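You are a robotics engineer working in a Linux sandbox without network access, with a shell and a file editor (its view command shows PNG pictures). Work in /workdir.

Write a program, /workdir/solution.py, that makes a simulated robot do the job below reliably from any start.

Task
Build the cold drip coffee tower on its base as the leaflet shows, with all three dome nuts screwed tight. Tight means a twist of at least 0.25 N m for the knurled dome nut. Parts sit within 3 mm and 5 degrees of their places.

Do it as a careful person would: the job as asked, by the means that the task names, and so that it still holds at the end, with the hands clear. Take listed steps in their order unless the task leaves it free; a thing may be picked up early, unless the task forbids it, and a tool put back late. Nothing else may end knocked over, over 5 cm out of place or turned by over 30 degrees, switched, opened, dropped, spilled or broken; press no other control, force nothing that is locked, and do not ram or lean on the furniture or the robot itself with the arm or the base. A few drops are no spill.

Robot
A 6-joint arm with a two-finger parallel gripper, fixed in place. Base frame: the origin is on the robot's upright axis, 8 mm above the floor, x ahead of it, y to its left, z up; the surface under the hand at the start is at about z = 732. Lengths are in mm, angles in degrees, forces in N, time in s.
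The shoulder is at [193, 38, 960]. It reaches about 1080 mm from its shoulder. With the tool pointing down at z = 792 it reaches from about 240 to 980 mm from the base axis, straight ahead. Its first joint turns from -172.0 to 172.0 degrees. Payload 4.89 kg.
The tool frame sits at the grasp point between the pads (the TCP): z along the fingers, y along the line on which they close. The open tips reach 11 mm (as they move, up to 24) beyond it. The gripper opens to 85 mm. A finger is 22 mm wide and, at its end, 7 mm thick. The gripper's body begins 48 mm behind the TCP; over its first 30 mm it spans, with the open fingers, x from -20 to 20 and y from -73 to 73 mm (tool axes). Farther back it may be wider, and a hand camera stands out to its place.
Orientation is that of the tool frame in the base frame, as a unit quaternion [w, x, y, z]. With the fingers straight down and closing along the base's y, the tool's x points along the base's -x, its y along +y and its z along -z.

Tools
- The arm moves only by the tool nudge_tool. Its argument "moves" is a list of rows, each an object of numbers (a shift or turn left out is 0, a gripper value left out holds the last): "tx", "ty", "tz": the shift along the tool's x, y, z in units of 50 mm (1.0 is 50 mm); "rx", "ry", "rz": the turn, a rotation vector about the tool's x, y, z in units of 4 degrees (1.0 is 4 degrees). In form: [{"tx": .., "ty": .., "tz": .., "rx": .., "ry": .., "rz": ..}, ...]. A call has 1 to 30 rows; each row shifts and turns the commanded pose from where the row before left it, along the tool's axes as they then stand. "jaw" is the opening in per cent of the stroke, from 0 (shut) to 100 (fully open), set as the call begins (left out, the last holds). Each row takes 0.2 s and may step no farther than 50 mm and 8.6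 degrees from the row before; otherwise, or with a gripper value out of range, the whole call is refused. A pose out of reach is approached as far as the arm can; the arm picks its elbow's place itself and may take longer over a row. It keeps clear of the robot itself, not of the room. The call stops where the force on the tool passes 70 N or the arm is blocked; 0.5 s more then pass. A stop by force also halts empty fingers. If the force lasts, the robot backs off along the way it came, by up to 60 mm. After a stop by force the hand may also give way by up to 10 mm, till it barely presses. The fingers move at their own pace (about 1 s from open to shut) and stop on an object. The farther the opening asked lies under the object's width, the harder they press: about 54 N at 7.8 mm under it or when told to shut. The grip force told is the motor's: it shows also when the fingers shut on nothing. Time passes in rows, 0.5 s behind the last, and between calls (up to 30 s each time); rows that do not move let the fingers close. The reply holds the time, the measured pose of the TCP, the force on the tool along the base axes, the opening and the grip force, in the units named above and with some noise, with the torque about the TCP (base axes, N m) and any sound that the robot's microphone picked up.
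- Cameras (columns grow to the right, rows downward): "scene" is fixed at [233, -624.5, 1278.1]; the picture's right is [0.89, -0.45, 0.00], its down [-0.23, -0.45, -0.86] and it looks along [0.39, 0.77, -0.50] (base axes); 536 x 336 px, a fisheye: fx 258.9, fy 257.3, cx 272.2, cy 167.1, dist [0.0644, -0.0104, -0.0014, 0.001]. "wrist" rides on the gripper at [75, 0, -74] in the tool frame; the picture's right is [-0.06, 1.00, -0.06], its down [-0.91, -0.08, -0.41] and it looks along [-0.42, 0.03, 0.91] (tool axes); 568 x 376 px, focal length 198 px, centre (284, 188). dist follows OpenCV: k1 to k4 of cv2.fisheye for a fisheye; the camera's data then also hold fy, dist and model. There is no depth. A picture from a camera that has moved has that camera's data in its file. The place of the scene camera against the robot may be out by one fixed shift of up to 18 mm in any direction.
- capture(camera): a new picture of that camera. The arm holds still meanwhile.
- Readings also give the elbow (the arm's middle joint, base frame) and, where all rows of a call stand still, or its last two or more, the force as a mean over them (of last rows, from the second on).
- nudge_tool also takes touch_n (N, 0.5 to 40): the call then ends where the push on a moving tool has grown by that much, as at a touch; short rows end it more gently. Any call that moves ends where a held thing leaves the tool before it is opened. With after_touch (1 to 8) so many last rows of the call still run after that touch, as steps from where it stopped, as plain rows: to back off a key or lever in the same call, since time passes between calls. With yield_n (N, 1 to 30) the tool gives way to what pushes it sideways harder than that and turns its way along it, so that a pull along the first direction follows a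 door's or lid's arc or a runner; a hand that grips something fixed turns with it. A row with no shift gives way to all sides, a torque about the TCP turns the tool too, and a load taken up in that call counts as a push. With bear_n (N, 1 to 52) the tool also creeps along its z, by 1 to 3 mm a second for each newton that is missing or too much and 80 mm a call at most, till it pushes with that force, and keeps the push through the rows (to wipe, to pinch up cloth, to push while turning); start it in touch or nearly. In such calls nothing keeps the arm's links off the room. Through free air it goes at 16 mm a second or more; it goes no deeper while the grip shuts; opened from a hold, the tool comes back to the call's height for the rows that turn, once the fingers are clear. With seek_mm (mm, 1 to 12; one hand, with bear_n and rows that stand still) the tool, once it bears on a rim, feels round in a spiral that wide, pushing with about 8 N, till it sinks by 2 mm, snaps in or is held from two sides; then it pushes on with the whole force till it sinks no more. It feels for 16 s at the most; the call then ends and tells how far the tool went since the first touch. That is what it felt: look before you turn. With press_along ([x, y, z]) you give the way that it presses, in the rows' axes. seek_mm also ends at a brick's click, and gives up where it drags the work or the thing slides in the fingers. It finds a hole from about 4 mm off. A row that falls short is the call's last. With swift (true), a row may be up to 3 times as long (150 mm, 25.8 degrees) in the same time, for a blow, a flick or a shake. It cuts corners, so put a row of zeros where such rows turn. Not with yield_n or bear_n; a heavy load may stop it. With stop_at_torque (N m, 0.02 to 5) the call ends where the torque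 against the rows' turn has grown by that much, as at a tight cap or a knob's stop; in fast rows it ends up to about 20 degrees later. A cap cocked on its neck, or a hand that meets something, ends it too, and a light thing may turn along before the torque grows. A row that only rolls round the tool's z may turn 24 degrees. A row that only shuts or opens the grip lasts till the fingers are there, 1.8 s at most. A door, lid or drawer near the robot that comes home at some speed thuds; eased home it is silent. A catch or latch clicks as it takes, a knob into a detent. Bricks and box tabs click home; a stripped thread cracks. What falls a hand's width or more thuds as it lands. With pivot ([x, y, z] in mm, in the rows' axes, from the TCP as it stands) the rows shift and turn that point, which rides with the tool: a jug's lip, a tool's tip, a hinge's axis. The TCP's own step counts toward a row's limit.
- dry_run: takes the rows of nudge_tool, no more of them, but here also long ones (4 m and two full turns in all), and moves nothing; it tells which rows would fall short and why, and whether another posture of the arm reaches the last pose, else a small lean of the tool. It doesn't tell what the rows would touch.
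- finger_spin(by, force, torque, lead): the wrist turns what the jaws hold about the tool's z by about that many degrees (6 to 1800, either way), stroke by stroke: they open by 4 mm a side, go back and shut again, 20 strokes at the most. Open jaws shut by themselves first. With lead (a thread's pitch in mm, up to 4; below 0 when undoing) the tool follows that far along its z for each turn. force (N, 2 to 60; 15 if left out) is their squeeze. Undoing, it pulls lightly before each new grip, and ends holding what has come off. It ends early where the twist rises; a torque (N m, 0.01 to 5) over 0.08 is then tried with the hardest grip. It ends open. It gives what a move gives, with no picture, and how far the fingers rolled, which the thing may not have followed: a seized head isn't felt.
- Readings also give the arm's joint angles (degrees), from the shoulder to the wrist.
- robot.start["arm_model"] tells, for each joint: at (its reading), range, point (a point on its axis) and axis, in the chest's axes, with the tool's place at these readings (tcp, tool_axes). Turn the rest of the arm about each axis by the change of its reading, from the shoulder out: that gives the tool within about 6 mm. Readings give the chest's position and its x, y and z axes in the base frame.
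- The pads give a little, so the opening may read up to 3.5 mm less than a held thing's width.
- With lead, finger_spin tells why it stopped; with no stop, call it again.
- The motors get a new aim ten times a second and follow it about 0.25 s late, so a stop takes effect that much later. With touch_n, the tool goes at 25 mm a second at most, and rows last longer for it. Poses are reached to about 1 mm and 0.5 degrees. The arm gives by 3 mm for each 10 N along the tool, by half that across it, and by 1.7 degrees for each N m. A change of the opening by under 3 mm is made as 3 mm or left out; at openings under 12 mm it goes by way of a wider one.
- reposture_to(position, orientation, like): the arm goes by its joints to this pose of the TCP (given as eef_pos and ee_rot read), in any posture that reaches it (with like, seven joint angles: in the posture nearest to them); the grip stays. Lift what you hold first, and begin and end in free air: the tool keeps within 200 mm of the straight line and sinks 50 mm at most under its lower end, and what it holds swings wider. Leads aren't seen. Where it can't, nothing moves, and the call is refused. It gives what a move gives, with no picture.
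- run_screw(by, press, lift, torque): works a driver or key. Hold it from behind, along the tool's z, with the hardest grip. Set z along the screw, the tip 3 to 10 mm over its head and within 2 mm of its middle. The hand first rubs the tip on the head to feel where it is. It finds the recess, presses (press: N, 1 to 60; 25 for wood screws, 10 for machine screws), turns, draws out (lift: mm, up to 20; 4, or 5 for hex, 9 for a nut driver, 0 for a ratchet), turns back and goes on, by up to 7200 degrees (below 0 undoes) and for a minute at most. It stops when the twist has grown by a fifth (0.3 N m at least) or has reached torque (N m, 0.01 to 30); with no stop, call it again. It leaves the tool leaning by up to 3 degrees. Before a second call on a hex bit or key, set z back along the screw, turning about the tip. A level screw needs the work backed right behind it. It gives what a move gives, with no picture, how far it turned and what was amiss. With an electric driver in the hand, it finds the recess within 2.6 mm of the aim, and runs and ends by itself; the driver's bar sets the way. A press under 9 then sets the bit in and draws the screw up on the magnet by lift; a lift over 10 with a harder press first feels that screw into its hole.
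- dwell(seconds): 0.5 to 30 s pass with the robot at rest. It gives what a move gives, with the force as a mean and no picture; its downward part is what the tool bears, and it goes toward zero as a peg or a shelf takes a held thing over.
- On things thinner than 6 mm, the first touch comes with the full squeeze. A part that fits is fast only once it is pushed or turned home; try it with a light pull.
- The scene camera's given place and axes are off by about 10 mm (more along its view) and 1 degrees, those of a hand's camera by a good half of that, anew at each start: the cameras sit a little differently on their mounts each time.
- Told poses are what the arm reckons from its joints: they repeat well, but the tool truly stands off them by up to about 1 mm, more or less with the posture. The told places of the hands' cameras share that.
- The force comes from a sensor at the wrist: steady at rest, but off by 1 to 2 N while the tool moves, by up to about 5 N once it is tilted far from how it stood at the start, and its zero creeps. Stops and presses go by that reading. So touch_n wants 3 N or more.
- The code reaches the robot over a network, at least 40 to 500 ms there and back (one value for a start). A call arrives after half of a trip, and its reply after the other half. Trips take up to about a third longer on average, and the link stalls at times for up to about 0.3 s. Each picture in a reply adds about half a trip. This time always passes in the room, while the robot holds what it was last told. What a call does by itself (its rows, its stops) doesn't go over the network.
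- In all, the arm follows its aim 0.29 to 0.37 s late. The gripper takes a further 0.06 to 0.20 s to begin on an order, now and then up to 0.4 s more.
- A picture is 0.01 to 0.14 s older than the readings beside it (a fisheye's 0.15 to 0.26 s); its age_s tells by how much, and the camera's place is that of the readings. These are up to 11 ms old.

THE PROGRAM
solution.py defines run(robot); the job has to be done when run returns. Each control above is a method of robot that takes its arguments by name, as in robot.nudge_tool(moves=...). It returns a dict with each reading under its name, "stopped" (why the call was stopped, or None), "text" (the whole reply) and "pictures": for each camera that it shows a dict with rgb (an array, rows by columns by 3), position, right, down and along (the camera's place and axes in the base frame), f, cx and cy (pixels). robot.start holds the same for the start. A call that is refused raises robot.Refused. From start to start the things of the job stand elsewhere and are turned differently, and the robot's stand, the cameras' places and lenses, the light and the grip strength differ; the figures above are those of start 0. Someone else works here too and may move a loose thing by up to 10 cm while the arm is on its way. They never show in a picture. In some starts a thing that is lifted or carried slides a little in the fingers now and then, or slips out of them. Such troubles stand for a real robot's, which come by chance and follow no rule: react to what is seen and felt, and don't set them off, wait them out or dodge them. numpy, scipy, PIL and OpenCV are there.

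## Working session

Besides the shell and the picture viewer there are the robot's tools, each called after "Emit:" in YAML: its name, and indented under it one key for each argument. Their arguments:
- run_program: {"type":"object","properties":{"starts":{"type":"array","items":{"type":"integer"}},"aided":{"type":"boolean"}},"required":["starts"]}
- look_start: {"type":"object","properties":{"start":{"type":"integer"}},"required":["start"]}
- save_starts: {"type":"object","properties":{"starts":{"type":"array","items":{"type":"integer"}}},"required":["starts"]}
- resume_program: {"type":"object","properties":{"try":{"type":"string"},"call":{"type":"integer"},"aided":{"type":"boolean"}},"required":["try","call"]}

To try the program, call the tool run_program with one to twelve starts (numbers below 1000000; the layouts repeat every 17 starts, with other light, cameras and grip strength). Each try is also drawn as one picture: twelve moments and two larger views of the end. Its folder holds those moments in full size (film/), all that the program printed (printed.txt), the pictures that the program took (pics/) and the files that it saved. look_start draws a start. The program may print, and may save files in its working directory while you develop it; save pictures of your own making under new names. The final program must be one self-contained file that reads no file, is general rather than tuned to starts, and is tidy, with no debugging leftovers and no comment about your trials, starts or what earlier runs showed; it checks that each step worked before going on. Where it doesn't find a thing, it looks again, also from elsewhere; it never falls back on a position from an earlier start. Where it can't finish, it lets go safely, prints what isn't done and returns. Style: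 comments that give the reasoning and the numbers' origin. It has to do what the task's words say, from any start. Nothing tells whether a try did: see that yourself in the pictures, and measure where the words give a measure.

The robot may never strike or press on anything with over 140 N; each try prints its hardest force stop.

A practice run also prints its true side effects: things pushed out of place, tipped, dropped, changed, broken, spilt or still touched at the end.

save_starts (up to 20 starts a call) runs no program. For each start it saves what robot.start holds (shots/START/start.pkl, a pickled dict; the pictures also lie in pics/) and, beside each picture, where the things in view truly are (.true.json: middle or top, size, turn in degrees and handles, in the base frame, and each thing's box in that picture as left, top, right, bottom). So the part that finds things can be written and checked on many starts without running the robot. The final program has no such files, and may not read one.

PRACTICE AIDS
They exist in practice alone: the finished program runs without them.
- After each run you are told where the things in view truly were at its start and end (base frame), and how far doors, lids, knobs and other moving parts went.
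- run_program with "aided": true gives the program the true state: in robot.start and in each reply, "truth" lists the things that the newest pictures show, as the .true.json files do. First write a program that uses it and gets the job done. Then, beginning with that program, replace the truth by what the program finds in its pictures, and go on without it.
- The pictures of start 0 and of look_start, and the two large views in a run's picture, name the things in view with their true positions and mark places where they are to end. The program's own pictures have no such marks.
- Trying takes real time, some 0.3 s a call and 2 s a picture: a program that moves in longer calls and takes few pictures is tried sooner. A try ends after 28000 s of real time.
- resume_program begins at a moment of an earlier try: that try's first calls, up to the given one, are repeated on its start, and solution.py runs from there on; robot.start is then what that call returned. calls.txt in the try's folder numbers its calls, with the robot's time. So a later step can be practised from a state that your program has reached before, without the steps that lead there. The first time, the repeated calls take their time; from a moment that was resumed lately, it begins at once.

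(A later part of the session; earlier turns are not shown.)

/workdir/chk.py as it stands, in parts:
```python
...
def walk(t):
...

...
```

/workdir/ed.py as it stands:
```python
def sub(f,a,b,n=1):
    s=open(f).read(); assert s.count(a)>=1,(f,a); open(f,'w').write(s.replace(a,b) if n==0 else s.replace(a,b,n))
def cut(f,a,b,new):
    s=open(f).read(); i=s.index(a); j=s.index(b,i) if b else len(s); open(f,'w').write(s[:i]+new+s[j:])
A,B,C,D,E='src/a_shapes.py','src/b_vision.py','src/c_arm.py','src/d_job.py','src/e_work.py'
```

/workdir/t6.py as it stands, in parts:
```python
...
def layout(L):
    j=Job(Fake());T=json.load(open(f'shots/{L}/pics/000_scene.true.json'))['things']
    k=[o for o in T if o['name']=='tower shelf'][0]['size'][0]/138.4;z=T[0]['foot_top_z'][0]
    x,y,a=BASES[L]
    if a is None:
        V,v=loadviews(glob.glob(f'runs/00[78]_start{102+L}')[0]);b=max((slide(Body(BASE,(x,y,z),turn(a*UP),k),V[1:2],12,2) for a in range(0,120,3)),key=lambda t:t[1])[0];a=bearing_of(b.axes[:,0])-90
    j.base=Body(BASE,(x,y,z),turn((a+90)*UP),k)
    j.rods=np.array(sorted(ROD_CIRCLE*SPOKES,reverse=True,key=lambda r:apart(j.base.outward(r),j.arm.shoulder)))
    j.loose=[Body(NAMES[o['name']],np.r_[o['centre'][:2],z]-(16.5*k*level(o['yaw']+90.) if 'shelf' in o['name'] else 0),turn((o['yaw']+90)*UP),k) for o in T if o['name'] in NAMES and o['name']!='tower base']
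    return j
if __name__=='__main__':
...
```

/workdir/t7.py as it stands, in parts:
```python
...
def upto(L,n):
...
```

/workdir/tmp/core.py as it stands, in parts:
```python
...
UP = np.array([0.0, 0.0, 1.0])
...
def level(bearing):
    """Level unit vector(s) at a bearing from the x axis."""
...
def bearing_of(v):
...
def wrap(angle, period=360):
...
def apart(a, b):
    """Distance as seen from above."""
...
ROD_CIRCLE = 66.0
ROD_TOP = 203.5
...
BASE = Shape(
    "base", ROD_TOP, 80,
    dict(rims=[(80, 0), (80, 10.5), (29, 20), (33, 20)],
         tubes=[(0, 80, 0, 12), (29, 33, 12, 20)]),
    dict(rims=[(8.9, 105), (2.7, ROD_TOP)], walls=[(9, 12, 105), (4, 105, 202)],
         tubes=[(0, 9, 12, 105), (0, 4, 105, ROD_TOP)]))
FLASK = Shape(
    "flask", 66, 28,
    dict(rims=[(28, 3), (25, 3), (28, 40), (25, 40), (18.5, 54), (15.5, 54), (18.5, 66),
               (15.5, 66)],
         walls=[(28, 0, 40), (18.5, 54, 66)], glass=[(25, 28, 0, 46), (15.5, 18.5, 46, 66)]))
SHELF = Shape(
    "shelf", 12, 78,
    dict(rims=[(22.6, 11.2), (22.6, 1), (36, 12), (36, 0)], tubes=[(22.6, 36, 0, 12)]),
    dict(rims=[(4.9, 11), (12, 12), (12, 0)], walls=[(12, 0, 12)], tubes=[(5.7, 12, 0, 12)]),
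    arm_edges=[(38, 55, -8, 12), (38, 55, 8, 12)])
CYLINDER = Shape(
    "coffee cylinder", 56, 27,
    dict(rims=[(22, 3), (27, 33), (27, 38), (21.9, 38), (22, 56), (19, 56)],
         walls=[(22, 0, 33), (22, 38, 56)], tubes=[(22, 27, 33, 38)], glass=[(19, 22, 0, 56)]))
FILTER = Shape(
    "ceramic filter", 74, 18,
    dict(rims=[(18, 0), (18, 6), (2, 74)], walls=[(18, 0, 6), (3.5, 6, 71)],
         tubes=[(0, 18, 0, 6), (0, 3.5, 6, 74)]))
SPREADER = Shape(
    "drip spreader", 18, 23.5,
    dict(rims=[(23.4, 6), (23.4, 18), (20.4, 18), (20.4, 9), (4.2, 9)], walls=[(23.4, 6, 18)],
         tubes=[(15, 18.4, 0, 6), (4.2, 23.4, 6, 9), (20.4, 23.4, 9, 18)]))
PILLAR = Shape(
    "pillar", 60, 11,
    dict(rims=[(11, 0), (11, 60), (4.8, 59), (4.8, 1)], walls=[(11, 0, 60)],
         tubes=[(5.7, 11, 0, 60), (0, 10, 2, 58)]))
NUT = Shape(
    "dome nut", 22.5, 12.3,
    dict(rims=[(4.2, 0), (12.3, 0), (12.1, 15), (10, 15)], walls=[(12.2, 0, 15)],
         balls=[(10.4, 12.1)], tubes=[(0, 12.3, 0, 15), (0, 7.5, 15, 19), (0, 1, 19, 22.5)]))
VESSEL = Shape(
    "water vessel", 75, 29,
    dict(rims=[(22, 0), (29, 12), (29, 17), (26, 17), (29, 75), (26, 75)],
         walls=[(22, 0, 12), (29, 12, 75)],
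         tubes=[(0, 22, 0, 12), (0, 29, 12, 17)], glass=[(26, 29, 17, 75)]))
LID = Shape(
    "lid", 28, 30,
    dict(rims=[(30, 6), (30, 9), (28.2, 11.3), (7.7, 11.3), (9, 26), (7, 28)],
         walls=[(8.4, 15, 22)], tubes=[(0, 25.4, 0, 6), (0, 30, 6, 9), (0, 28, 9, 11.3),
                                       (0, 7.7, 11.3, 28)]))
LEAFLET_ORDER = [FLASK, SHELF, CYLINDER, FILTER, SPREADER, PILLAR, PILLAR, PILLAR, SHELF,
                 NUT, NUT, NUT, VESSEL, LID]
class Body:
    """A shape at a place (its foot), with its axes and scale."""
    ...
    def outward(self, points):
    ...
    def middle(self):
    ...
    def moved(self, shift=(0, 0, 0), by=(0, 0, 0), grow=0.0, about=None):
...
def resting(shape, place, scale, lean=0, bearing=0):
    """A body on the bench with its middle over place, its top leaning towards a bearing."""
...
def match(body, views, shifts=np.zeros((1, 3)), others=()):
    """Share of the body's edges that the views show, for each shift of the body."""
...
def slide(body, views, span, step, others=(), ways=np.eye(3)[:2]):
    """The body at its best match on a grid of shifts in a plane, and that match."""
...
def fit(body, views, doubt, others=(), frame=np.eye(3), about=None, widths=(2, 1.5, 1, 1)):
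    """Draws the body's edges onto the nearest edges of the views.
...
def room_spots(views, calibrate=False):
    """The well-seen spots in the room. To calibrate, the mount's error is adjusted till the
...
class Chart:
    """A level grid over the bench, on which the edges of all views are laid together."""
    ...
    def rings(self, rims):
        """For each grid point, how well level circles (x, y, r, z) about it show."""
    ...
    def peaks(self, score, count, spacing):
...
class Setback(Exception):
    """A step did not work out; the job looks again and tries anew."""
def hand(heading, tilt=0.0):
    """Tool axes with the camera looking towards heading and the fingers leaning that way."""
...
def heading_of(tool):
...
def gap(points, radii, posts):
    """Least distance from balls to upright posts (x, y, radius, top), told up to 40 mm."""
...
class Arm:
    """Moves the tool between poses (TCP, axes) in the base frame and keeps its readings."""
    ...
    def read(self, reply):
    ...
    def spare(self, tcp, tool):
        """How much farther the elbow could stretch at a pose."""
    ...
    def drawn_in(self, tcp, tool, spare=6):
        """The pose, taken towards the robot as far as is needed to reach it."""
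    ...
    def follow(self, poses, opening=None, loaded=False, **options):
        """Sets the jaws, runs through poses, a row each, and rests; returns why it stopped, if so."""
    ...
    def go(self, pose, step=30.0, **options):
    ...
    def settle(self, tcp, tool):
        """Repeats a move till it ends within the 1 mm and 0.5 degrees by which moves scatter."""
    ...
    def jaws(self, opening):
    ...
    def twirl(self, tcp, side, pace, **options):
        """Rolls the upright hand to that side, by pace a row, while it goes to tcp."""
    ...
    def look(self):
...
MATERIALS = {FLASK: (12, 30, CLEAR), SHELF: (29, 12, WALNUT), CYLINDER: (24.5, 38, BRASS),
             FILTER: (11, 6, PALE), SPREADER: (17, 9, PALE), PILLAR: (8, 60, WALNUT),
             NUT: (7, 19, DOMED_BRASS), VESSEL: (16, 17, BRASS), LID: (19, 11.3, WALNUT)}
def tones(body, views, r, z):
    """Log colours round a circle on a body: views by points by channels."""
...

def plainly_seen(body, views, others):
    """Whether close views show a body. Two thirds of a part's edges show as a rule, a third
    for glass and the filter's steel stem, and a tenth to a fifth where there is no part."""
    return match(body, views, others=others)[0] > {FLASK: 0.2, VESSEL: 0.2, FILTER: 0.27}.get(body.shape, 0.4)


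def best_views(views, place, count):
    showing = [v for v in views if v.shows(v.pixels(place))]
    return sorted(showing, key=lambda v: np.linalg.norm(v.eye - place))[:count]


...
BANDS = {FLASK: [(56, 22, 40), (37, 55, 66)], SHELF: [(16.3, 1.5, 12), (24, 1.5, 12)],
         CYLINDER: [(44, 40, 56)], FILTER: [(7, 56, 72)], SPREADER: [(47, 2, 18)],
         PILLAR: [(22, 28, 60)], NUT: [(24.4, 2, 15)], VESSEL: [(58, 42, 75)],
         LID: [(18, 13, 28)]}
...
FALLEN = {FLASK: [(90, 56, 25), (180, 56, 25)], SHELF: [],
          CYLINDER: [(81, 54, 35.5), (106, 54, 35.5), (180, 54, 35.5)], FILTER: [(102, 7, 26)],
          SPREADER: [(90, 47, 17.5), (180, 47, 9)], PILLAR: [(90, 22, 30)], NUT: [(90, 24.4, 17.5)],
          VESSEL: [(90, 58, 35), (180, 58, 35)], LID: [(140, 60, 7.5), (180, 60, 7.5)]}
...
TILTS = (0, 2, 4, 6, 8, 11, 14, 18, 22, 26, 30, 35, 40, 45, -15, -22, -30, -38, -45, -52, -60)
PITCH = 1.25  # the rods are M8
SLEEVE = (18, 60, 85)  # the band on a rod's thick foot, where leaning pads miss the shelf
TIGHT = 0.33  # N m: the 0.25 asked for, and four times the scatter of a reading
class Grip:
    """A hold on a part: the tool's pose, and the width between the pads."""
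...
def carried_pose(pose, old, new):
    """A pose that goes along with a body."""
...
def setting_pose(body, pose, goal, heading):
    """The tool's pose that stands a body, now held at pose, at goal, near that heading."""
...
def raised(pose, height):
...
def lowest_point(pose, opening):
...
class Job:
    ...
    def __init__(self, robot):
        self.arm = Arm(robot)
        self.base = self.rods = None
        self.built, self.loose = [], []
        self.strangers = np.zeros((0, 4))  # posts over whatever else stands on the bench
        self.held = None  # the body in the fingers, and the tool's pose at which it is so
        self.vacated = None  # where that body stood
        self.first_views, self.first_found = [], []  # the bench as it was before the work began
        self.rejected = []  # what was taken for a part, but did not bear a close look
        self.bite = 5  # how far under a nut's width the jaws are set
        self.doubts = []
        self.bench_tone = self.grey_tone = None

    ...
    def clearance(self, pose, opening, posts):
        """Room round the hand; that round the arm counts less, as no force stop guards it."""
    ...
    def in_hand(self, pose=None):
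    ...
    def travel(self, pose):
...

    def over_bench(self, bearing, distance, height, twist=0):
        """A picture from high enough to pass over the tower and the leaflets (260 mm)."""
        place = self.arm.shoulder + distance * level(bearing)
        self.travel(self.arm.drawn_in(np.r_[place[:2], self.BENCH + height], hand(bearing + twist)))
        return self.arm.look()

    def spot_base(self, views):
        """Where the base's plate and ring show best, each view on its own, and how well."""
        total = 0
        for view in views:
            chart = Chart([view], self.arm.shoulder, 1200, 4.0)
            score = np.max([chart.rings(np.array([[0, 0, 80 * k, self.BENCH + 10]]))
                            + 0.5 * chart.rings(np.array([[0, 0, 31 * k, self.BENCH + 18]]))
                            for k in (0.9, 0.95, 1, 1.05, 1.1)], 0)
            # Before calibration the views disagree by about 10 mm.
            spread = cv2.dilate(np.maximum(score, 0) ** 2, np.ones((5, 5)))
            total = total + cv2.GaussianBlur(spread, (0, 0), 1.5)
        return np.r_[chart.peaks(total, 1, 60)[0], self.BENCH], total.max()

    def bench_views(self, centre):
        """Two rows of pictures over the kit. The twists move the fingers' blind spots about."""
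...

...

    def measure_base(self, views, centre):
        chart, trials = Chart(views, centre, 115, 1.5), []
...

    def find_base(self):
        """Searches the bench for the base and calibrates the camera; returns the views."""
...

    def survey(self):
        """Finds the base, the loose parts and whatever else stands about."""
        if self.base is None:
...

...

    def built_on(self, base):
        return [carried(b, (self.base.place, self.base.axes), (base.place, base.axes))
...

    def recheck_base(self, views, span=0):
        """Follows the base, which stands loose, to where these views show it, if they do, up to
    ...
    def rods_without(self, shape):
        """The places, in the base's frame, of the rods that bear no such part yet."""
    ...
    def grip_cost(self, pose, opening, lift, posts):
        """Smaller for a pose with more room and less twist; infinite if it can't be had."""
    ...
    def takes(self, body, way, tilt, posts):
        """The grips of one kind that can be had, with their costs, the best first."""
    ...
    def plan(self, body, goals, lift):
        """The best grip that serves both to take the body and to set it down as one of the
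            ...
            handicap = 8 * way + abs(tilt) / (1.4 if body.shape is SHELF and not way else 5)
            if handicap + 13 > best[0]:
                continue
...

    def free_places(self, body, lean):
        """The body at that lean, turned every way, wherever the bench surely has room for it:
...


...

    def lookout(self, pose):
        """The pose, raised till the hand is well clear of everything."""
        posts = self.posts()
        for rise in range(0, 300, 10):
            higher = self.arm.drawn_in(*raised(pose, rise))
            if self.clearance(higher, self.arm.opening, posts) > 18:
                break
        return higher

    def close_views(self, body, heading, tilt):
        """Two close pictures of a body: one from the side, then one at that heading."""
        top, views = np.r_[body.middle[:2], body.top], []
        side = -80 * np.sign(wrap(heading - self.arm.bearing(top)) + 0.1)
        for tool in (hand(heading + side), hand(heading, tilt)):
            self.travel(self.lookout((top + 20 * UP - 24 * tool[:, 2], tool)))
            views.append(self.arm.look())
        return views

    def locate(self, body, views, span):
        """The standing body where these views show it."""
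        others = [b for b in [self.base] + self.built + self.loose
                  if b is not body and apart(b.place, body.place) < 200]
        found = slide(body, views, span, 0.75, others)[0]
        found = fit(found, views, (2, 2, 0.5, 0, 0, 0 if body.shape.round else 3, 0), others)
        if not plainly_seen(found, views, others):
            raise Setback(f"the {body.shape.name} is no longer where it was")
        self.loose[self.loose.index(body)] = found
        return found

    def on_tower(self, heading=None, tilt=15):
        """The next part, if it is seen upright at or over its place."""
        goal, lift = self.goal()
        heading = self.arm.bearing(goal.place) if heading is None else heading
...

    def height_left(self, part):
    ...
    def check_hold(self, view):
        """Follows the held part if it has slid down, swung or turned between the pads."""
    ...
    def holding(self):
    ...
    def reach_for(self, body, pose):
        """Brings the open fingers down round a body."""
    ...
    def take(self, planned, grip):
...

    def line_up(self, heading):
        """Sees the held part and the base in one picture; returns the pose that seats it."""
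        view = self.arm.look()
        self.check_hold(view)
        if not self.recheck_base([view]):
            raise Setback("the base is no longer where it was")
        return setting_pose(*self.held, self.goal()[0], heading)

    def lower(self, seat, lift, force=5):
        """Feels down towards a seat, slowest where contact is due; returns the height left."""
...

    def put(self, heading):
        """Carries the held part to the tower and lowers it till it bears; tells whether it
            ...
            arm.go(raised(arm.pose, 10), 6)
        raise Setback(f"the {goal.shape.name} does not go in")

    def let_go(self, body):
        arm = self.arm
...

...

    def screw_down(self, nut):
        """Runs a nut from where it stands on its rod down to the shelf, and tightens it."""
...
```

```bash
cd /workdir && cat > e3.py <<'EOF'
from ed import *
cut(D,'def plainly_seen','def best_views','''def plainly_seen(body, views, others):
    """Whether close views show a body. Two thirds of a part's edges show as a rule, under half
    for glass and the filter's steel stem, a little less in a single view or on a fallen part,
    and a tenth to a quarter where there is no part. A plain thumb nut has 0.4 of a dome nut's."""
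    least = {FLASK: 0.25, VESSEL: 0.33, FILTER: 0.33, NUT: 0.46}.get(body.shape, 0.4)
    return match(body, views, others=others)[0] > least * (0.75 if len(views) < 2 or body.lean > 45 else 1)


''')
sub(D,'''        self.bite = 5''','''        self.bad_grips = []  # (width, tilt) of those with which the present step failed
        self.bite = 5''')
sub(D,'''            if handicap + 13 > best[0]:''','''            handicap += 10 * sum(abs(width - BANDS[body.shape][way][0] * body.scale) + abs(bad - tilt) / 10 < 1
                                 for width, bad in self.bad_grips)
            if handicap + 13 > best[0]:''')
cut(D,'    def over_bench','    def spot_base','''    def lookout(self, pose):
        """The pose, raised till the hand is well clear of everything."""
        posts = self.posts()
        for rise in range(0, 300, 10):
            higher = self.arm.drawn_in(*raised(pose, rise))
            if self.clearance(higher, self.arm.opening, posts) > 18:
                break
        return higher

    def view_from(self, tcp, tool):
        self.travel(self.lookout((tcp, tool)))
        return self.arm.look()

    def over_bench(self, bearing, distance, height, twist=0):
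        """A picture from high enough to pass over the leaflets, which stand 260 mm tall."""
        place = self.arm.shoulder + distance * level(bearing)
        return self.view_from(np.r_[place[:2], self.BENCH + height], hand(bearing + twist))

''')
cut(D,'    def bench_views','    def measure_base','''    def bench_views(self, centre, spread=1.0):
        """Two rows of pictures over the kit. The twists move the fingers' blind spots about."""
        return [self.over_bench(self.arm.bearing(centre) + spread * side, 640 + spread * out, 300, twist)
                for side, out, twist in ((-32, -140, 0), (-16, -140, 25), (0, -140, -25),
                                         (16, -140, 25), (32, -140, 0), (30, 140, -20),
                                         (15, 140, 20), (-15, 140, -20), (-30, 140, 20))]

    def base_views(self, centre):
        """Pictures from all round the base: large turns and tilts show the mount's error."""
        views = []
        for side, tilt in ((-130, 0), (-70, 0), (-50, 30), (0, 30), (50, 30), (0, 0), (70, 0), (130, 0)):
            heading = self.arm.bearing(centre) + side
            views.append(self.view_from(centre + 290 * UP - 3 * tilt * level(heading), hand(heading, tilt)))
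        return views

''')
cut(D,'    def survey(self)','    def built_on','''    def survey(self, spread):
        """Finds the base, and returns pictures of all that lies round it."""
        if self.base is None:
            return self.find_base()
        self.arm.jaws(Arm.STROKE)
        views = self.bench_views(self.base.place, spread) + self.base_views(self.base.place)
        if not self.recheck_base(views[-8:], 200):
            raise Setback("the base is no longer to be seen")
        return views

    def merit(self, body, views):
        """How well the body's edges match, less what speaks against its material."""
        views = best_views(views, body.middle, 8)
        merit = match(body, views, others=[self.base] + self.built)[0]
        r, z, bounds = MATERIALS[body.shape]
        seen = tones(body, views, r, z)
        if len(seen) and body.lean < 45:
            tone = np.median(seen, (0, 1))
            red, green, blue = tone - self.grey_tone
            looks = np.array([(tone - self.bench_tone).mean(), red - green, green - blue,
                              np.median(seen.mean(2).std(1))])
            merit -= np.abs(looks - np.clip(looks, *np.transpose(bounds))) @ [0.5, 2, 1, 2]
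        # A kit lies round its own base; the neighbours' parts begin some 350 mm off.
        return merit - max(apart(body.place, self.base.place) - 350, 0) / 1000

    def standing(self, shape, chart):
        """Bodies at the places where that shape's rims show best."""
        bench, scale, found = self.base.place[2], self.base.scale, []
        rims = scale * shape.rims[(shape.rims[:, 3] > 2) & (shape.rims[:, 2] > 4)
                                  & ~shape.rims[:, :2].any(1)]
        rims[:, 3] = bench + 3 * np.round(rims[:, 3] / 3)  # so that shapes share their fields
        for x, y in chart.peaks(chart.rings(rims), 24, 12):
            body = Body(shape, (x, y, bench), np.eye(3), scale)
            near = best_views(chart.views, body.middle, 8)
            if len(near) < 2:
                continue
            if not shape.round:
                body = max((body.moved(by=a * UP) for a in range(0, 120, 2)),
                           key=lambda b: match(b, near[:3])[0])
            found.append(slide(body, near, 2, 1)[0])
        return found

    def lying(self, shape, views):
        """For each patch of the bench, the fallen bodies that match best there."""
        found = []
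        for x, y in itertools.product(range(-420, 421, 60), repeat=2):
            patch = self.base.place + [x, y, 0]
            near = best_views(views, patch, 4)
            if not 0 < np.hypot(x, y) < 430 or len(near) < 2 or apart(patch, self.arm.shoulder) > 1090:
                continue
            for lean, _, _ in FALLEN[shape]:
                trials = [slide(resting(shape, patch, self.base.scale, lean, bearing), near, 30, 2)
                          for bearing in range(0, 360 if lean < 180 else 1, 10)]
                found += [fit(body, near, (2, 2, 0, 0, 0, 5, 0))
                          for body, _ in sorted(trials, key=lambda trial: -trial[1])[:3]]
        return found

    def find_parts(self, views, wanted):
        """Adds to the loose parts those of the wanted shapes that are missing there."""
        chart = Chart(views, self.base.place, 560, 2.0)

        def rated(bodies, least):
            # A lost part is not where the same was to be seen before, or was looked for in vain.
            merits = [(self.merit(body, views), body) for body in bodies]
            return [(merit - 0.5 * match(body, best_views(self.first_views, body.middle, 8))[0]
                     - 0.2 * sum(b.shape is body.shape and np.linalg.norm(b.place - body.place) < 8
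                                 for b in self.rejected), body)
                    for merit, body in merits if merit > least and self.has_room(body)]

        # The plainest parts claim their places first, the faint glass last.
        for shape in (SHELF, PILLAR, LID, FILTER, SPREADER, CYLINDER, NUT, VESSEL, FLASK):
            missing = wanted.count(shape) - sum(b.shape is shape for b in self.loose)
            least = 0.18 if shape in (FLASK, VESSEL) else 0.42
            found = rated(self.standing(shape, chart), least) if missing > 0 else []
            if sum(rating > least for rating, _ in found) < missing:
                found += rated(self.lying(shape, views), 0.6 * least)
            for _, body in sorted(found, key=lambda f: -f[0]):
                if missing > 0 and self.has_room(body):
                    self.loose.append(body)
                    missing -= 1
        self.find_strangers(views)
        if not self.first_views:
            self.first_views, self.first_found = views, list(self.loose)

    def has_room(self, body):
        return apart(body.middle, self.base.place) > BASE.radius * body.scale and all(
            apart(body.middle, b.middle) > min(b.shape.radius, 36) + 8 for b in self.loose)

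    def find_strangers(self, views):
        """Posts over all spots that stand above the bench and belong to no part of the kit."""
        spots = np.vstack([room_spots(views), self.strangers[:, [0, 1, 3]]])
        spots = spots[(spots[:, 2] > self.base.place[2] + 10) & (spots[:, 2] < self.base.place[2] + 265)]
        for body in [self.base] + self.loose:
            extent = body.shape.radius if body.lean < 45 else max(body.shape.radius, body.shape.height / 2)
            spots = spots[np.hypot(*(spots - body.middle).T[:2]) > extent * body.scale + 25]
        cells = {tuple(spot[:2] // 25): spot for spot in spots[np.argsort(spots[:, 2])]}
        self.strangers = np.array([(x, y, 10, z) for x, y, z in cells.values()]).reshape(-1, 4)

''')
# ---------------- work
cut(E,'    def lookout','    def on_tower','''    def close_views(self, body, heading, tilt):
        """Two close pictures of a body: one from the side, then one at that heading."""
        top = np.r_[body.middle[:2], body.top]
        side = -80 * np.sign(wrap(heading - self.arm.bearing(top)) + 0.1)
        return [self.view_from(top + 20 * UP - 24 * tool[:, 2], tool)
                for tool in (hand(heading + side), hand(heading, tilt))]

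    def locate(self, body, views, span):
        """The loose body where these views show it."""
        self.loose.remove(body)
        others = [b for b in [self.base] + self.built + self.loose if apart(b.place, body.place) < 200]
        turns = range(-15, 16, 3) if body.lean > 45 else [0]
        found = max((slide(body.moved(by=a * UP, about=body.middle), views, span, 0.75, others)
                     for a in turns), key=lambda trial: trial[1])[0]
        spin = 0 if body.shape.round and body.lean < 45 else 3
        found = fit(found, views, (2, 2, 0.5, 0, 0, spin, 0), others)
        if not plainly_seen(found, views, others):
            self.rejected.append(body)
            raise Setback(f"the {body.shape.name} is not where it was seen")
        self.loose.insert(0, found)
        return found

''')
cut(E,'    def line_up','    def lower','''    def line_up(self, heading):
        """Sees the held part and the base in one picture; returns the pose that seats it."""
        view = self.arm.look()
        self.check_hold(view)
        if not (self.recheck_base([view]) or self.recheck_base([view], 110)):
            raise Setback("the base is no longer where it was")
        return setting_pose(*self.held, self.goal()[0], heading)

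''')
sub(E,'''        raise Setback(f"the {goal.shape.name} does not go in")''','''        self.bad_grips.append((grip.width, grip.tilt))
        raise Setback(f"the {goal.shape.name} does not go in")''')
sub(E,'def put(self, heading):','def put(self, grip, heading):')
cut(E,'    def let_go','    def screw_down','''    def let_go(self, body, slack=9):
        arm = self.arm
        if arm.opening > 3:
            arm.jaws(arm.opening + slack)
        self.held = None
        rise = max(body.top + 10 - lowest_point(arm.pose, arm.opening), 10)
        arm.go(arm.drawn_in(*raised(arm.pose, rise), 1), 12)

    def set_down(self, goals):
        """Puts the held part on the bench, as the handiest of these bodies near its old place."""
        (body, pose), posts = self.held, self.posts()
        goal = min(goals, key=lambda g: apart(g.middle, self.vacated.middle) / 50
                   + self.grip_cost(carried_pose(pose, body, g), self.arm.opening + 12, 30, posts))
        self.travel(raised(carried_pose(pose, body, goal), 25))
        self.check_hold(self.arm.look())
        body, pose = self.held
        self.lower(carried_pose(pose, body, goal), 25, 4)
        self.let_go(goal, 12)
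        self.loose.append(goal)
        self.vacated = None

    def set_aside(self, body):
        """Stands a part at a free place. One that has fallen on its head takes two goes, as the
        hand pitches by 115 degrees at most; a flat one drops on its foot from 65 degrees."""
        flat = [25, 65] if body.shape.height < body.shape.radius else []
        for lean in [0] + flat + [rest[0] for rest in FALLEN[body.shape] if rest[0] < body.lean - 45]:
            goals = self.free_places(body, lean)
            grip = self.plan(body, goals, 30)[1]
            if grip is not None:
                self.take(body, grip)
                self.set_down(goals)
                if lean:
                    self.loose.pop()
                    raise Setback(f"the {body.shape.name} is only part of the way up")
                return self.loose[-1]
        raise Setback(f"the {body.shape.name} can't be taken where it is")

    # ---- drawing the tower near ----

    def spare_for_nuts(self, base):
        """How much farther an upright hand could reach, over the farthest bare rod."""
        return min((self.arm.spare(at, hand(0))
                    for at in base.outward(self.rods_without(NUT) + (ROD_TOP + 50) * UP)), default=np.inf)

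    def shut_in(self, base):
        """How many loose parts the hand could not well get at, if the tower stood there."""
        tower = [self.strangers] + [b.posts() for b in [base] + self.built_on(base)]
        count = 0
        for body in self.loose:
            posts = np.vstack(tower + [b.posts() for b in self.loose if b is not body])
            count += not any(cost < 22 for tilt in TILTS for way in range(len(BANDS[body.shape]))
                             for cost, _ in self.takes(body, way, tilt, posts))
        return count

    def towing_ways(self, rod, grip):
        """Free ways to tow the tower by a rod till the nuts are in reach: (cost, the base at
        every 4 mm). The plate's far rim trails behind that rod like a cart's axle."""
        posts = np.vstack([self.strangers] + [b.posts() for b in self.loose])
        radius = BASE.radius * self.base.scale
        least = min(gap(self.base.place[None], radius, posts), 8)
        for way in -4 * level(self.arm.bearing(self.base.place) + np.arange(-90, 91, 10)):
            path, room = [self.base], 40
            while len(path) < 60 and room >= least:
                base, hitch = path[-1], path[-1].outward(rod)
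                if len(path) % 3 == 0:
                    hold = self.grip_cost(carried_pose(grip.pose, self.base, base), grip.width + 24, 160, posts)
                    if hold == np.inf:
                        break
                    if self.spare_for_nuts(base) > 12:
                        yield len(path) + 200 / max(room, 1) + hold, path[:]
                shaft = (hitch - base.place) / (ROD_CIRCLE * base.scale)
                if shaft @ way < 0:
                    break  # pushed, it would jack-knife
                swing = np.degrees(np.cross(shaft, way)[2] / (ROD_CIRCLE * base.scale + radius))
                path.append(base.moved(way, swing * UP, about=hitch))
                room = min(room, gap(path[-1].place[None], radius, posts))

    def plan_tow(self):
        """The best hold on a rod and the way to go with it; of all, one that shuts no part in.
        The rod is held low down, as a pull at its top tips the tower."""
        plans, posts = [], self.posts()
        for rod in self.rods:
            inward = bearing_of(self.base.place - self.base.outward(rod))
            grips = [Grip(self.base, SLEEVE, inward + skew + 180 * (tilt < 0), tilt, rod)
                     for skew in (-20, 0, 20) for tilt in (45, 52, -60)]
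            costs = [self.grip_cost(g.pose, g.width + 24, 160, posts) for g in grips]
            for k in np.argsort(costs)[:3]:
                if costs[k] < np.inf:
                    plans += [(costs[k] + cost, grips[k], path) for cost, path in self.towing_ways(rod, grips[k])]
        plans.sort(key=lambda plan: plan[0])
        best, tried = (np.inf, None, None), []
        for _, grip, path in plans:
            if best[0] and len(tried) < 60 and all(apart(path[-1].place, end) > 12 for end in tried):
                tried.append(path[-1].place)
                best = min(best, (self.shut_in(path[-1]), grip, path), key=lambda plan: plan[0])
        return best

    def tow(self, grip, path):
        arm = self.arm
        arm.jaws(grip.width + 24)
        self.reach_for(self.base, grip.pose)
        arm.jaws(0)
        if abs(arm.opening - grip.width) > 4:
            self.let_go(self.base, 24)
            raise Setback("the fingers missed the rod")
        # A slight lift keeps the near rim from digging in.
        poses = [raised(carried_pose(grip.pose, self.base, base), 1.5) for base in path]
        arm.follow(poses + [raised(poses[-1], -1.5)], touch_n=25)
        reached = path[np.argmin([apart(tcp, arm.tcp) for tcp, _ in poses])]
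        self.base, self.built = reached, self.built_on(reached)
        self.let_go(self.base, 24)
        if not self.recheck_base(self.close_views(self.base, arm.bearing(self.base.place), 15), 70):
            raise Setback("the base is not where it was drawn")

    def draw_near(self):
        """Slides the tower towards the robot if an upright hand can't reach all nuts. A leaning
        hand would reach them, but in swinging round a nut it drags the loose base about."""
        for _ in range(4):
            if self.spare_for_nuts(self.base) > 7:
                return
            _, grip, path = self.plan_tow()
            if grip is None:
                raise Setback("there is no room to draw the tower near")
            self.tow(grip, path)
        raise Setback("the tower does not come near")

    # ---- the nuts ----

''')
EOF
python3 e3.py; cat > t7b.py <<'EOF'
from t7 import *
for L in (0,2,4,6,11,12,15,16):
    j=upto(L,9);t=time.time();b0=j.base
    n,g,p=j.plan_tow()
    if g is None: print(L,'none');continue
    P=np.vstack([l.posts() for l in j.loose])
    print(L,'shut',j.shut_in(j.base),n,'len',len(p),'tilt',g.tilt,'h%.0f'%wrap(g.heading),'handroom %.0f'%j.clearance(g.pose,g.width+24,j.posts()),'room',round(min(gap(b.place[None],80*b.scale,P) for b in p)),p[-1].place-b0.place,round(wrap(bearing_of(p[-1].axes[:,0])-bearing_of(b0.axes[:,0]))),round(time.time()-t,1))
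EOF
python3 t7b.py
```

```text
0 shut 0 0 len 15 tilt 45 h-9 handroom 9 room 40 [-42.14  18.48   0.  ] -15 1.5
2 shut 0 0 len 12 tilt 45 h-5 handroom 9 room 38 [-32.39  12.76   0.  ] -12 1.3
4 shut 0 0 len 27 tilt 45 h31 handroom 9 room 19 [-91.97 -42.81   0.  ] 10 1.3
6 shut 0 0 len 9 tilt 45 h-1 handroom 9 room 27 [-28.39  -1.06   0.  ] 7 1.4
11 shut 0 0 len 42 tilt 45 h28 handroom 9 room 9 [-139.54  -76.11    0.  ] -18 2.0
12 shut 0 0 len 12 tilt 45 h-0 handroom 9 room 40 [-41.39  -2.01   0.  ] -8 1.4
15 shut 1 1 len 30 tilt 45 h-37 handroom 9 room 26 [-92.15  23.21   0.  ] 29 6.3
16 shut 0 0 len 36 tilt 45 h-43 handroom 9 room 31 [-107.93   70.08    0.  ] 25 1.7
```

```bash
cd /workdir && cat > t7c.py <<'EOF'
from t7 import *
j=upto(15,9);print([(b.shape.name,(b.place-j.base.place)[:2]) for b in j.loose],[(j.base.outward(r)-j.base.place)[:2] for r in j.rods])
nut=max(j.loose,key=lambda b:b.place[0])
def best(base,built=True):
    posts=np.vstack([b.posts() for b in [base]+(j.built_on(base) if built else [])+j.loose if b is not nut])
    return min([(round(c),t) for t in TILTS for c,g in j.takes(nut,0,t,posts)[:1]],default=None)
for a in (0,30,-30):
  print('turn',a)
  for dx in (0,-90,-150):
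    print(dx,[best(j.base.moved([dx,dy,0],a*UP)) for dy in (90,60,30,0,-30,-60,-90)])
print(best(j.base,False))
EOF
python3 t7c.py
```

```text
[('water vessel', array([-119., -123.])), ('lid', array([-285.,   -6.])), ('dome nut', array([114.,  51.])), ('dome nut', array([-353.,  -45.])), ('dome nut', array([-164.,  126.]))] [array([70.96,  3.72]), array([-32.26, -63.31]), array([-38.7 ,  59.59])]
turn 0
0 [None, None, None, None, (7, 45), (6, 40), (6, 40)]
-90 [(12, 45), None, None, None, None, (14, -52), (9, -52)]
-150 [(7, 35), (8, 45), (14, -52), None, None, (9, -52), (7, 40)]
turn 30
0 [None, None, None, None, (24, -52), (8, -52), (7, 40)]
-90 [(14, -52), None, None, None, (20, -52), (9, -52), (7, 40)]
-150 [(10, 45), (17, -52), None, None, None, (10, -52), (7, 45)]
turn -30
0 [None, None, None, (21, 45), (9, 40), (7, 35), (6, 30)]
-90 [(7, 40), (10, 45), (19, -52), None, None, None, (12, -52)]
-150 [(8, 40), (13, 45), None, None, None, (14, -52), (8, 45)]
(14, 45)
```

```bash
cd /workdir && cat > e4.py <<'EOF'
from ed import *
cut(D,'    def free_places',None,'''    def handy(self, body, base, loose):
        """Whether the hand gets well at a part, with the tower there and these parts about."""
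        bodies = [base] + self.built_on(base) + [b for b in loose if b is not body]
        posts = np.vstack([self.strangers] + [b.posts() for b in bodies])
        return any(cost < 20 for tilt in TILTS for way in range(len(BANDS[body.shape]))
                   for cost, _ in self.takes(body, way, tilt, posts))

    def free_places(self, body, lean):
        """The body at that lean, turned every way, wherever the bench surely has room for it:
        where it is, and where a part about as large has been taken from."""
        shape, posts = body.shape, self.posts(but=body)
        spots = [body.middle] + [b.place for b in self.first_found if b.shape.radius > shape.radius - 6]
        goals = [resting(shape, np.r_[spot[:2], self.base.place[2]], body.scale, lean, bearing)
                 for spot in spots for bearing in range(0, 360, 15)]
        return [g for g in goals if gap(g.posts()[:, :3] * [1, 1, 0], g.posts()[:, 2], posts) > 15]

''')
cut(E,'    def set_aside','    # ---- drawing','''    def set_aside(self, body, clear_of=()):
        """Stands a part at a free place, well away from those bodies and not behind them.
        One that has fallen on its head takes two goes, as the hand pitches by 115 degrees at
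        most; a flat one drops on its foot from a lean of 65."""
        def suits(goal):
            return all(apart(goal.place, b.place) > b.shape.radius + goal.shape.radius + 40
                       and apart(goal.place, self.arm.shoulder) < apart(b.place, self.arm.shoulder) + 80
                       for b in clear_of)

        flat = [25, 65] if body.shape.height < body.shape.radius else []
        for lean in [0] + [a for a in flat + [rest[0] for rest in FALLEN[body.shape]] if a < body.lean - 45]:
            goals = list(filter(suits, self.free_places(body, lean)))
            grip = self.plan(body, goals, 30)[1]
            if grip is not None:
                self.take(body, grip)
                self.set_down(goals)
                if lean:
                    self.loose.pop()
                    raise Setback(f"the {body.shape.name} is only part of the way up")
                return
        self.loose.remove(body)
        self.rejected.append(body)
        raise Setback(f"the {body.shape.name} can't be taken where it is")

''')
cut(E,'    def shut_in','    def towing_ways','')
sub(E,'''    def towing_ways(self, rod, grip):''','''    def towing_ways(self, rod, grip, posts):''')
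sub(E,'''        posts = np.vstack([self.strangers] + [b.posts() for b in self.loose])
        radius =''','''        radius =''')
cut(E,'    def plan_tow','    def tow(self','''    def plan_tow(self, aside):
        """The best way to tow the tower, with that part out of the way: (how many parts it shuts
        in, the grip, the path). The rod is held low down, as a pull at its top tips the tower."""
        plans, loose = [], [b for b in self.loose if b is not aside]
        posts = np.vstack([self.strangers] + [b.posts() for b in loose])
        for rod in self.rods:
            inward = bearing_of(self.base.place - self.base.outward(rod))
            grips = [Grip(self.base, SLEEVE, inward + skew + 180 * (tilt < 0), tilt, rod)
                     for skew in (-20, 0, 20) for tilt in (45, 52, -60)]
            costs = [self.grip_cost(g.pose, g.width + 24, 160, self.posts(but=aside)) for g in grips]
            plans += [(costs[k] + cost, grips[k], path) for k in np.argsort(costs)[:3] if costs[k] < np.inf
                      for cost, path in self.towing_ways(rod, grips[k], posts)]
        best, tried = (np.inf, None, None), []
        for _, grip, path in sorted(plans, key=lambda plan: plan[0]):
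            if best[0] and len(tried) < 40 and all(apart(path[-1].place, end) > 15 for end in tried):
                tried.append(path[-1].place)
                shut_in = sum(not self.handy(b, path[-1], loose) for b in loose)
                best = min(best, (shut_in, grip, path), key=lambda plan: plan[0])
        return best

''')
cut(E,'    def draw_near',None,'''    def draw_near(self):
        """Tows the tower to a handier place, or first sets aside a part that hinders that."""
        best = (np.inf, None, None, None)
        for aside in [None] + sorted(self.loose, key=lambda b: apart(b.place, self.base.place))[:4]:
            if best[0] and (aside is None or self.handy(aside, self.base, self.loose)):
                best = min(best, (*self.plan_tow(aside), aside), key=lambda plan: plan[0])
        _, grip, path, aside = best
        if grip is None:
            raise Setback("there is no room to draw the tower near")
        if aside is None:
            self.tow(grip, path)
        else:
            self.set_aside(aside, path)

    def make_way(self, body):
        """Helps a part that can't be brought to the tower as it is: stands it up or elsewhere,
        or moves the neighbour or the tower that keeps the hand off it."""
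        if self.handy(body, self.base, self.loose):
            return self.set_aside(body, [body] if body.lean < 45 else [])
        for other in sorted(self.loose, key=lambda b: apart(b.place, body.place))[1:4]:
            rest = [b for b in self.loose if b is not other]
            if self.handy(body, self.base, rest) and self.handy(other, self.base, rest):
                return self.set_aside(other, [body])
        if self.handy(body, self.base.moved(-400 * UP), self.loose):
            return self.draw_near()
        return self.set_aside(body, [body])

    # ---- the nuts ----

    def grip_nut(self):
        """Shuts on a nut with about 50 N, if the gripper has them: more makes the tower chatter.
        The force grows evenly, from an opening 2 mm over the nut's width on."""
        arm, width = self.arm, BANDS[NUT][0][0] * self.base.scale
        arm.jaws(max(width - self.bite, 12))
        if abs(arm.opening - width) > 4:
            raise Setback("the fingers have lost the nut")
        force = max(arm.reply["gripper_force"], 10)
        self.bite = np.clip((self.bite + 2) * np.sqrt(50 / force) - 2, 3, 12)
        return force

    def release_nut(self, tcp, side):
        """Takes the load off, since the fingers would jump as they open, and goes to a new hold."""
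        arm = self.arm
        for _ in range(3):
            if abs(arm.reply["force"][2]) > 5:
                arm.twirl(arm.aim[0] + 0.35 * arm.reply["force"][2] * UP, arm.side, 8, loaded=True)
        arm.twirl(tcp, side, 22, opening=BANDS[NUT][0][0] * self.base.scale + 9)
        if np.linalg.norm(arm.tcp - tcp) > 1.2:
            arm.settle(tcp, arm.aim[1])

    def screw_down(self, nut):
        """Runs a nut from where it stands on its rod down to the shelf, and tightens it;
        returns the twist that it has borne."""
        arm, height, twists = self.arm, max(self.height_left(nut), 0), [0]
        first, last = 140, -160  # what the last joint allows, with some to spare
        grip = Grip(nut, BANDS[NUT][0], arm.bearing(nut.place) + first, 0)
        seat = grip.tcp - (height - 2.5) * UP  # the tips stay 4.5 mm over the shelf
        arm.jaws(grip.width + 9)
        self.reach_for(nut, (seat + height * UP, grip.tool))
        for _ in range(int((height + 2) / PITCH * 360 / (first - last)) + 5):
            # On the last turn the hand bears down (2.5 N a millimetre), so that the base stays
            # put, and goes slowly, as the stop comes 0.3 s late. A free nut takes 0.04 N m.
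            force, lower = self.grip_nut(), max(height - PITCH * (first - last) / 360, 0)
            press, pace = (0, 22) if lower > 1 else (min(force, 50) / 10, 6)
            if press:
                arm.twirl(seat + (height - press) * UP, first, 8, loaded=True)
            snug = arm.twirl(seat + (lower - press) * UP, last, pace, loaded=True, stop_at_torque=0.12)
            height = max(height - PITCH * (first - arm.side) / 360, 0)
            if snug:
                twists.append(self.tighten(seat + height * UP))
                if max(twists) >= TIGHT or sum(twist > 0.15 for twist in twists) == 3:
                    break
            self.release_nut(seat + height * UP, first)
        self.release_nut(seat + height * UP, arm.side)
        return max(twists)

    def tighten(self, tcp):
        """Turns a nut on in steps of 4 degrees, each worth some 0.08 N m; returns the greatest
        twist that showed in two readings running."""
        arm, twists = self.arm, [0, 0]
        # The knurl has twelve flats, on which the pads hold twice as well as on its corners.
        self.release_nut(tcp, arm.side + 30 * np.ceil(max(-60 - arm.side, 0) / 30))
        zero = arm.reply["wrist_torque"][2]
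        push, press = min(0.6 * self.grip_nut() - 10, 20), 0
        height, flats = arm.tcp[2], arm.opening
        for step in range(16):
            press = np.clip(press + 0.35 * (push - arm.reply["force"][2]), 0, max(push, 0) / 2)
            arm.twirl(tcp - press * UP, arm.side - 4 * (step > 0), 8, loaded=True)
            twists.append(arm.reply["wrist_torque"][2] - zero)
            slid, flats = height - arm.tcp[2], min(flats, arm.opening)
            # The loose base may turn along from 0.2 N m on, unless the hand bears down on it.
            # But what the pads spend on bearing down, they lack for the twist.
            if slid > 1 or arm.opening > flats + 0.3:
                push = max(push - 5, 0)
            elif twists[-1] > 0.13 and twists[-1] < twists[-2] + 0.05:
                push = min(push + 8, 48)
            if min(twists[-2:]) >= TIGHT or slid > 3 or step > 4 and max(twists[-4:]) < 0.1:
                break
        return max(map(min, twists, twists[1:]))

    # ---- step by step ----

    def fit_part(self):
        """Takes the next part to its place; returns it as it is found there."""
        for _ in range(4):
            goal, lift = self.goal()
            choice = [b for b in self.loose if b.shape is goal.shape]
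            if not choice:
                raise Setback(f"no {goal.shape.name} is to be seen")
            if goal.shape is NUT and self.spare_for_nuts(self.base) < 7:
                self.draw_near()
                continue
            choice = [b for b in choice if apart(b.place, goal.place) < 5] or choice
            goals = [goal.moved(by=a * UP) for a in range(0, 360, 10 if goal.shape.round else 120)]
            plans = [(*self.plan(body, goals if body.lean < 45 else [], lift + 12), body) for body in choice]
            _, grip, heading, body = min(plans, key=lambda plan: plan[0])
            if grip is None:
                self.make_way(body)
                continue
            self.take(body, grip)
            felt = self.put(grip, heading)
            self.let_go(self.in_hand())
            if felt and goal.shape is FILTER:
                return self.goal()[0]  # behind the cylinder's glass it hardly shows
            return self.on_tower(heading, grip.tilt)
        raise Setback(f"the {goal.shape.name} can't be brought to the tower")

    def add_part(self, part=None):
        """The leaflet's next step; its part may be on the tower already."""
        shape = LEAFLET_ORDER[len(self.built)]
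        if part is not None and shape is not NUT and self.height_left(part) > 2.2:
            self.loose.append(part)
            part = None
        part, twist = part or self.fit_part(), TIGHT
        if part is not None and shape is NUT:
            twist = self.screw_down(part)
            self.let_go(part)
            part = self.on_tower()
        if part is None or abs(self.height_left(part)) > 2.2 or twist < 0.15:
            raise Setback(f"the {shape.name} does not sit in its place")
        if twist < 0.28:
            self.doubts.append(f"a dome nut could be tightened to {twist:.2f} N m only")
        self.built.append(part)
        self.vacated, self.bad_grips = None, []

    def take_stock(self, spread):
        """Looks at everything anew; returns the next part if it has got onto the tower."""
        views = self.survey(spread)
        part = None if self.vacated is None else self.on_tower()
        self.find_parts(views, LEAFLET_ORDER[len(self.built) + (part is not None):])
        return part

    def back_off(self):
        """Frees the hand after a setback, and draws it up."""
        if self.holding():
            self.set_down([self.vacated] + self.free_places(self.vacated, self.vacated.lean))
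        self.held = None
        if self.arm.opening > 3 and self.arm.reply["gripper_force"] > 5:
            self.arm.jaws(self.arm.opening + 9)
        if self.base:
            self.arm.go(self.lookout(raised(self.arm.pose, 60)), 12)


def run(robot):
    job, setbacks = Job(robot), []
    while len(job.built) < len(LEAFLET_ORDER) and setbacks.count(len(job.built)) < 6 and len(setbacks) < 16:
        try:
            job.back_off()
            # Each new look at the same step is from other places.
            part = job.take_stock((1, 1, 1.3, 0.7, 1.5, 1.15)[setbacks.count(len(job.built))])
            job.add_part(part)
            while len(job.built) < len(LEAFLET_ORDER):
                job.add_part()
        except (Setback, robot.Refused) as setback:
            print("Setback:", setback)
            setbacks.append(len(job.built))
    try:
        job.back_off()
    except (Setback, robot.Refused) as setback:
        job.doubts.append(f"the hand is not clear ({setback})")
    undone = job.doubts + [f"the {shape.name} is not built in" for shape in LEAFLET_ORDER[len(job.built):]]
    print("Not done: " + "; ".join(undone) if undone else "The tower is built.")
''')
EOF
python3 e4.py; python3 -c "import off"; python3 chk.py tmp/core.py; cat > t7b.py <<'EOF'
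from t7 import *
def tow(j,g,p):
    P=np.vstack([l.posts() for l in j.loose]);b0=j.base
    print('  tow len',len(p),'tilt',g.tilt,'h%.0f'%wrap(g.heading),'room',round(min(gap(b.place[None],80*b.scale,P) for b in p)),p[-1].place-b0.place,round(wrap(bearing_of(p[-1].axes[:,0])-bearing_of(b0.axes[:,0]))),[j.handy(b,p[-1],j.loose) for b in j.loose])
    j.base,j.built=p[-1],j.built_on(p[-1])
def take(j,b,g): j.loose.remove(b);j.vacated=b;j.held=(b,g.pose);j.arm.opening=g.width;print('  take',b.shape.name,'lean %.0f'%b.lean,b.place,g.tilt,round(g.heading))
def set_down(j,goals):
    (body,pose),posts=j.held,j.posts()
    g=min(goals,key=lambda g:apart(g.middle,j.vacated.middle)/50+j.grip_cost(carried_pose(pose,body,g),j.arm.opening+12,30,posts));p=carried_pose(pose,body,g)
    print('  down',g.place,'lean %.0f'%g.lean,'h%.0f t%.0f'%(heading_of(p[1]),np.degrees(np.arccos(-p[1][2,2]))),'low %.1f'%(lowest_point(p,j.arm.opening)-j.base.place[2]));j.loose.append(g);j.held=None
Job.tow,Job.take,Job.set_down=tow,take,set_down
if __name__=='__main__':
  for L in (0,2,4,6,11,12,15,16):
    j=upto(L,9);t=time.time();print(L)
    while j.spare_for_nuts(j.base)<7: j.draw_near()
    print('  %.0fs'%(time.time()-t))
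EOF
python3 t7b.py
```

```text
undefined self in top
unused globals {'run'}
unused members set()
0
  tow len 15 tilt 45 h-9 room 40 [-42.14  18.48   0.  ] -15 [True, True, True, True, True]
  2s
2
  tow len 12 tilt 45 h-5 room 38 [-32.39  12.76   0.  ] -12 [True, True, True, True, True]
  1s
4
  tow len 27 tilt 45 h31 room 19 [-91.97 -42.81   0.  ] 10 [True, True, True, True, True]
  1s
6
  tow len 9 tilt 45 h-1 room 27 [-28.39  -1.06   0.  ] 7 [True, True, True, True, True]
  1s
11
  tow len 42 tilt 45 h28 room 9 [-139.54  -76.11    0.  ] -18 [True, True, True, True]
  3s
12
  tow len 12 tilt 45 h-0 room 40 [-41.39  -2.01   0.  ] -8 [True, True, True, True, True]
  1s
15Traceback (most recent call last):
  File "/workdir/t7b.py", line 15, in <module>
    while j.spare_for_nuts(j.base)<7: j.draw_near()
                                      ~~~~~~~~~~~^^
  File "/workdir/tmp/core.py", line 1540, in draw_near
    self.set_aside(aside, path)
    ~~~~~~~~~~~~~~^^^^^^^^^^^^^
  File "/workdir/tmp/core.py", line 1460, in set_aside
    raise Setback(f"the {body.shape.name} can't be taken where it is")
off.Setback: the water vessel can't be taken where it is
```

```bash
cd /workdir && sed -i 's/^    return j$/    j.first_found=list(j.loose);return j/' t6.py && sed -i 's/for L in (0,2,4,6,11,12,15,16)/for L in (15,16)/' t7b.py && python3 t7b.py; python3 - <<'EOF'
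import ast
t=ast.parse(open('/workdir/tmp/core.py').read())
for n in t.body:
    if not isinstance(n,ast.ClassDef):
        for m in ast.walk(n):
            if isinstance(m,ast.Name) and m.id=='self': print(m.lineno)
EOF
cat > t16.py <<'EOF'
from t7b import *
rng=np.random.default_rng(1)
for sh in FALLEN:
  for lean,_,_ in FALLEN[sh]:
    for rep in range(2):
      L=int(rng.integers(17));j=upto(L,LEAFLET_ORDER.index(sh));b=[x for x in j.loose if x.shape is sh][0];j.loose.remove(b)
      while 1:
        f=resting(sh,j.base.place+np.r_[rng.uniform(-300,100),rng.uniform(-250,250),0],b.scale,lean,rng.uniform(0,360))
        if gap(f.posts()[:,:3]*[1,1,0],f.posts()[:,2],j.posts())>0: break
      j.loose.append(f);t=time.time();print(sh.name,lean,L,end='')
      try: j.make_way(f)
      except Setback as e: print('  !',e)
      if time.time()-t>15: print('  %.0fs'%(time.time()-t))
EOF
python3 t16.py | paste -sd' ' | sed 's/low \([0-9.]*\) \([a-z]\)/low \1\n\2/g; s/way up /way up\n/g; s/where it is /where it is\n/g; s/  */ /g'
```

```text
15
flask 90 8 ! the flask can't be taken where it is
flask 90 8 ! the pillar can't be taken where it is
flask 180 14 take flask lean 180 [ 765.26 -231.13 799.38] -38 -76 down [ 780.91 -373.67 762.31] lean 90 h-15 t52 low 1.2 ! the flask is only part of the way up
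flask 180 12 take coffee cylinder lean 0 [ 767. -188. 738.] 0 -35 down [793. 2. 738.] lean 0 h-3 t0 low 37.0
coffee cylinder 81 6 take coffee cylinder lean 81 [ 688.32 -154.07 765.82] 11 90 down [ 688.38 -181.84 744. ] lean 0 h-105 t70 low 16.6
coffee cylinder 81 6 ! the coffee cylinder can't be taken where it is
coffee cylinder 106 15 take coffee cylinder lean 106 [741.09 101.88 776.39] 35 6 down [712.26 98.96 737. ] lean 0 h60 t71 low 14.8
coffee cylinder 106 4 take coffee cylinder lean 106 [942.41 216.43 770.27] 45 33 down [1002.11 226.89 733. ] lean 0 h135 t61 low 18.9
coffee cylinder 180 13 take coffee cylinder lean 180 [ 715.21 -457.04 797.84] 4 115 down [ 701.79 -480.28 778.48] lean 106 h-120 t70 low 7.8 ! the coffee cylinder is only part of the way up
coffee cylinder 180 4 take coffee cylinder lean 180 [936.31 168.55 790.05] 4 249 down [ 892.29 -216.75 770.27] lean 106 h-120 t70 low 8.2 ! the coffee cylinder is only part of the way up
ceramic filter 102 9 ! the ceramic filter can't be taken where it is
ceramic filter 102 13 take ceramic filter lean 102 [794.04 -99.07 760.8 ] 35 -10 down [ 871.7 -177.03 742. ] lean 0 h75 t67 low 11.0
drip spreader 90 10 ! the pillar can't be taken where it is
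drip spreader 90 4 ! the drip spreader can't be taken where it is
drip spreader 180 11 ! the drip spreader can't be taken where it is
drip spreader 180 10 ! the drip spreader can't be taken where it is
pillar 90 1 take pillar lean 90 [620.29 -10.95 752.65] 18 256 down [627.22 17.26 742. ] lean 0 h90 t72 low 7.0
pillar 90 11 tow len 42 tilt 45 h28 room 9 [-139.54 -76.11 0. ] -18 [True, True, True, True, True, True, True, False] dome nut 90 7 take dome nut lean 90 [ 575.03 -121.25 756.38] 22 182 down [ 585.43 -120.87 745. ] lean 0 h-60 t68 low 2.5
dome nut 90 2 take dome nut lean 90 [ 691.92 -165.53 754.62] 22 218 down [ 701. -158.41 742. ] lean 0 h-60 t68 low 4.3
water vessel 90 6 take water vessel lean 90 [780.56 80.65 773.13] 18 55 down [759.17 49.65 744. ] lean 0 h75 t72 low 11.6
water vessel 90 10 take water vessel lean 90 [741.62 227.06 767.66] 18 48 down [717.49 200.66 740. ] lean 0 h75 t72 low 10.1
water vessel 180 1 take water vessel lean 180 [665.72 -95.17 814.62] 22 251 down [ 675.12 -130.24 770.08] lean 90 h-75 t68 low 12.8 ! the water vessel is only part of the way up
water vessel 180 13 ! the water vessel can't be taken where it is
lid 140 5 take lid lean 140 [636.09 78.31 776.35] 4 71 down [642.33 78.77 774.29] lean 65 h45 t71 low 7.0 ! the lid is only part of the way up
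lid 140 1 take lid lean 140 [ 588.13 -183.03 767.81] 4 -28 down [ 591.11 -185.02 765.87] lean 65 h-30 t71 low 5.7 ! the lid is only part of the way up
lid 180 8 ! the lid can't be taken where it is
lid 180 11 ! the lid can't be taken where it isTraceback (most recent call last):
  File "/workdir/t7b.py", line 15, in <module>
    while j.spare_for_nuts(j.base)<7: j.draw_near()
                                      ~~~~~~~~~~~^^
  File "/workdir/tmp/core.py", line 1540, in draw_near
    self.set_aside(aside, path)
    ~~~~~~~~~~~~~~^^^^^^^^^^^^^
  File "/workdir/tmp/core.py", line 1460, in set_aside
    raise Setback(f"the {body.shape.name} can't be taken where it is")
off.Setback: the water vessel can't be taken where it is
```

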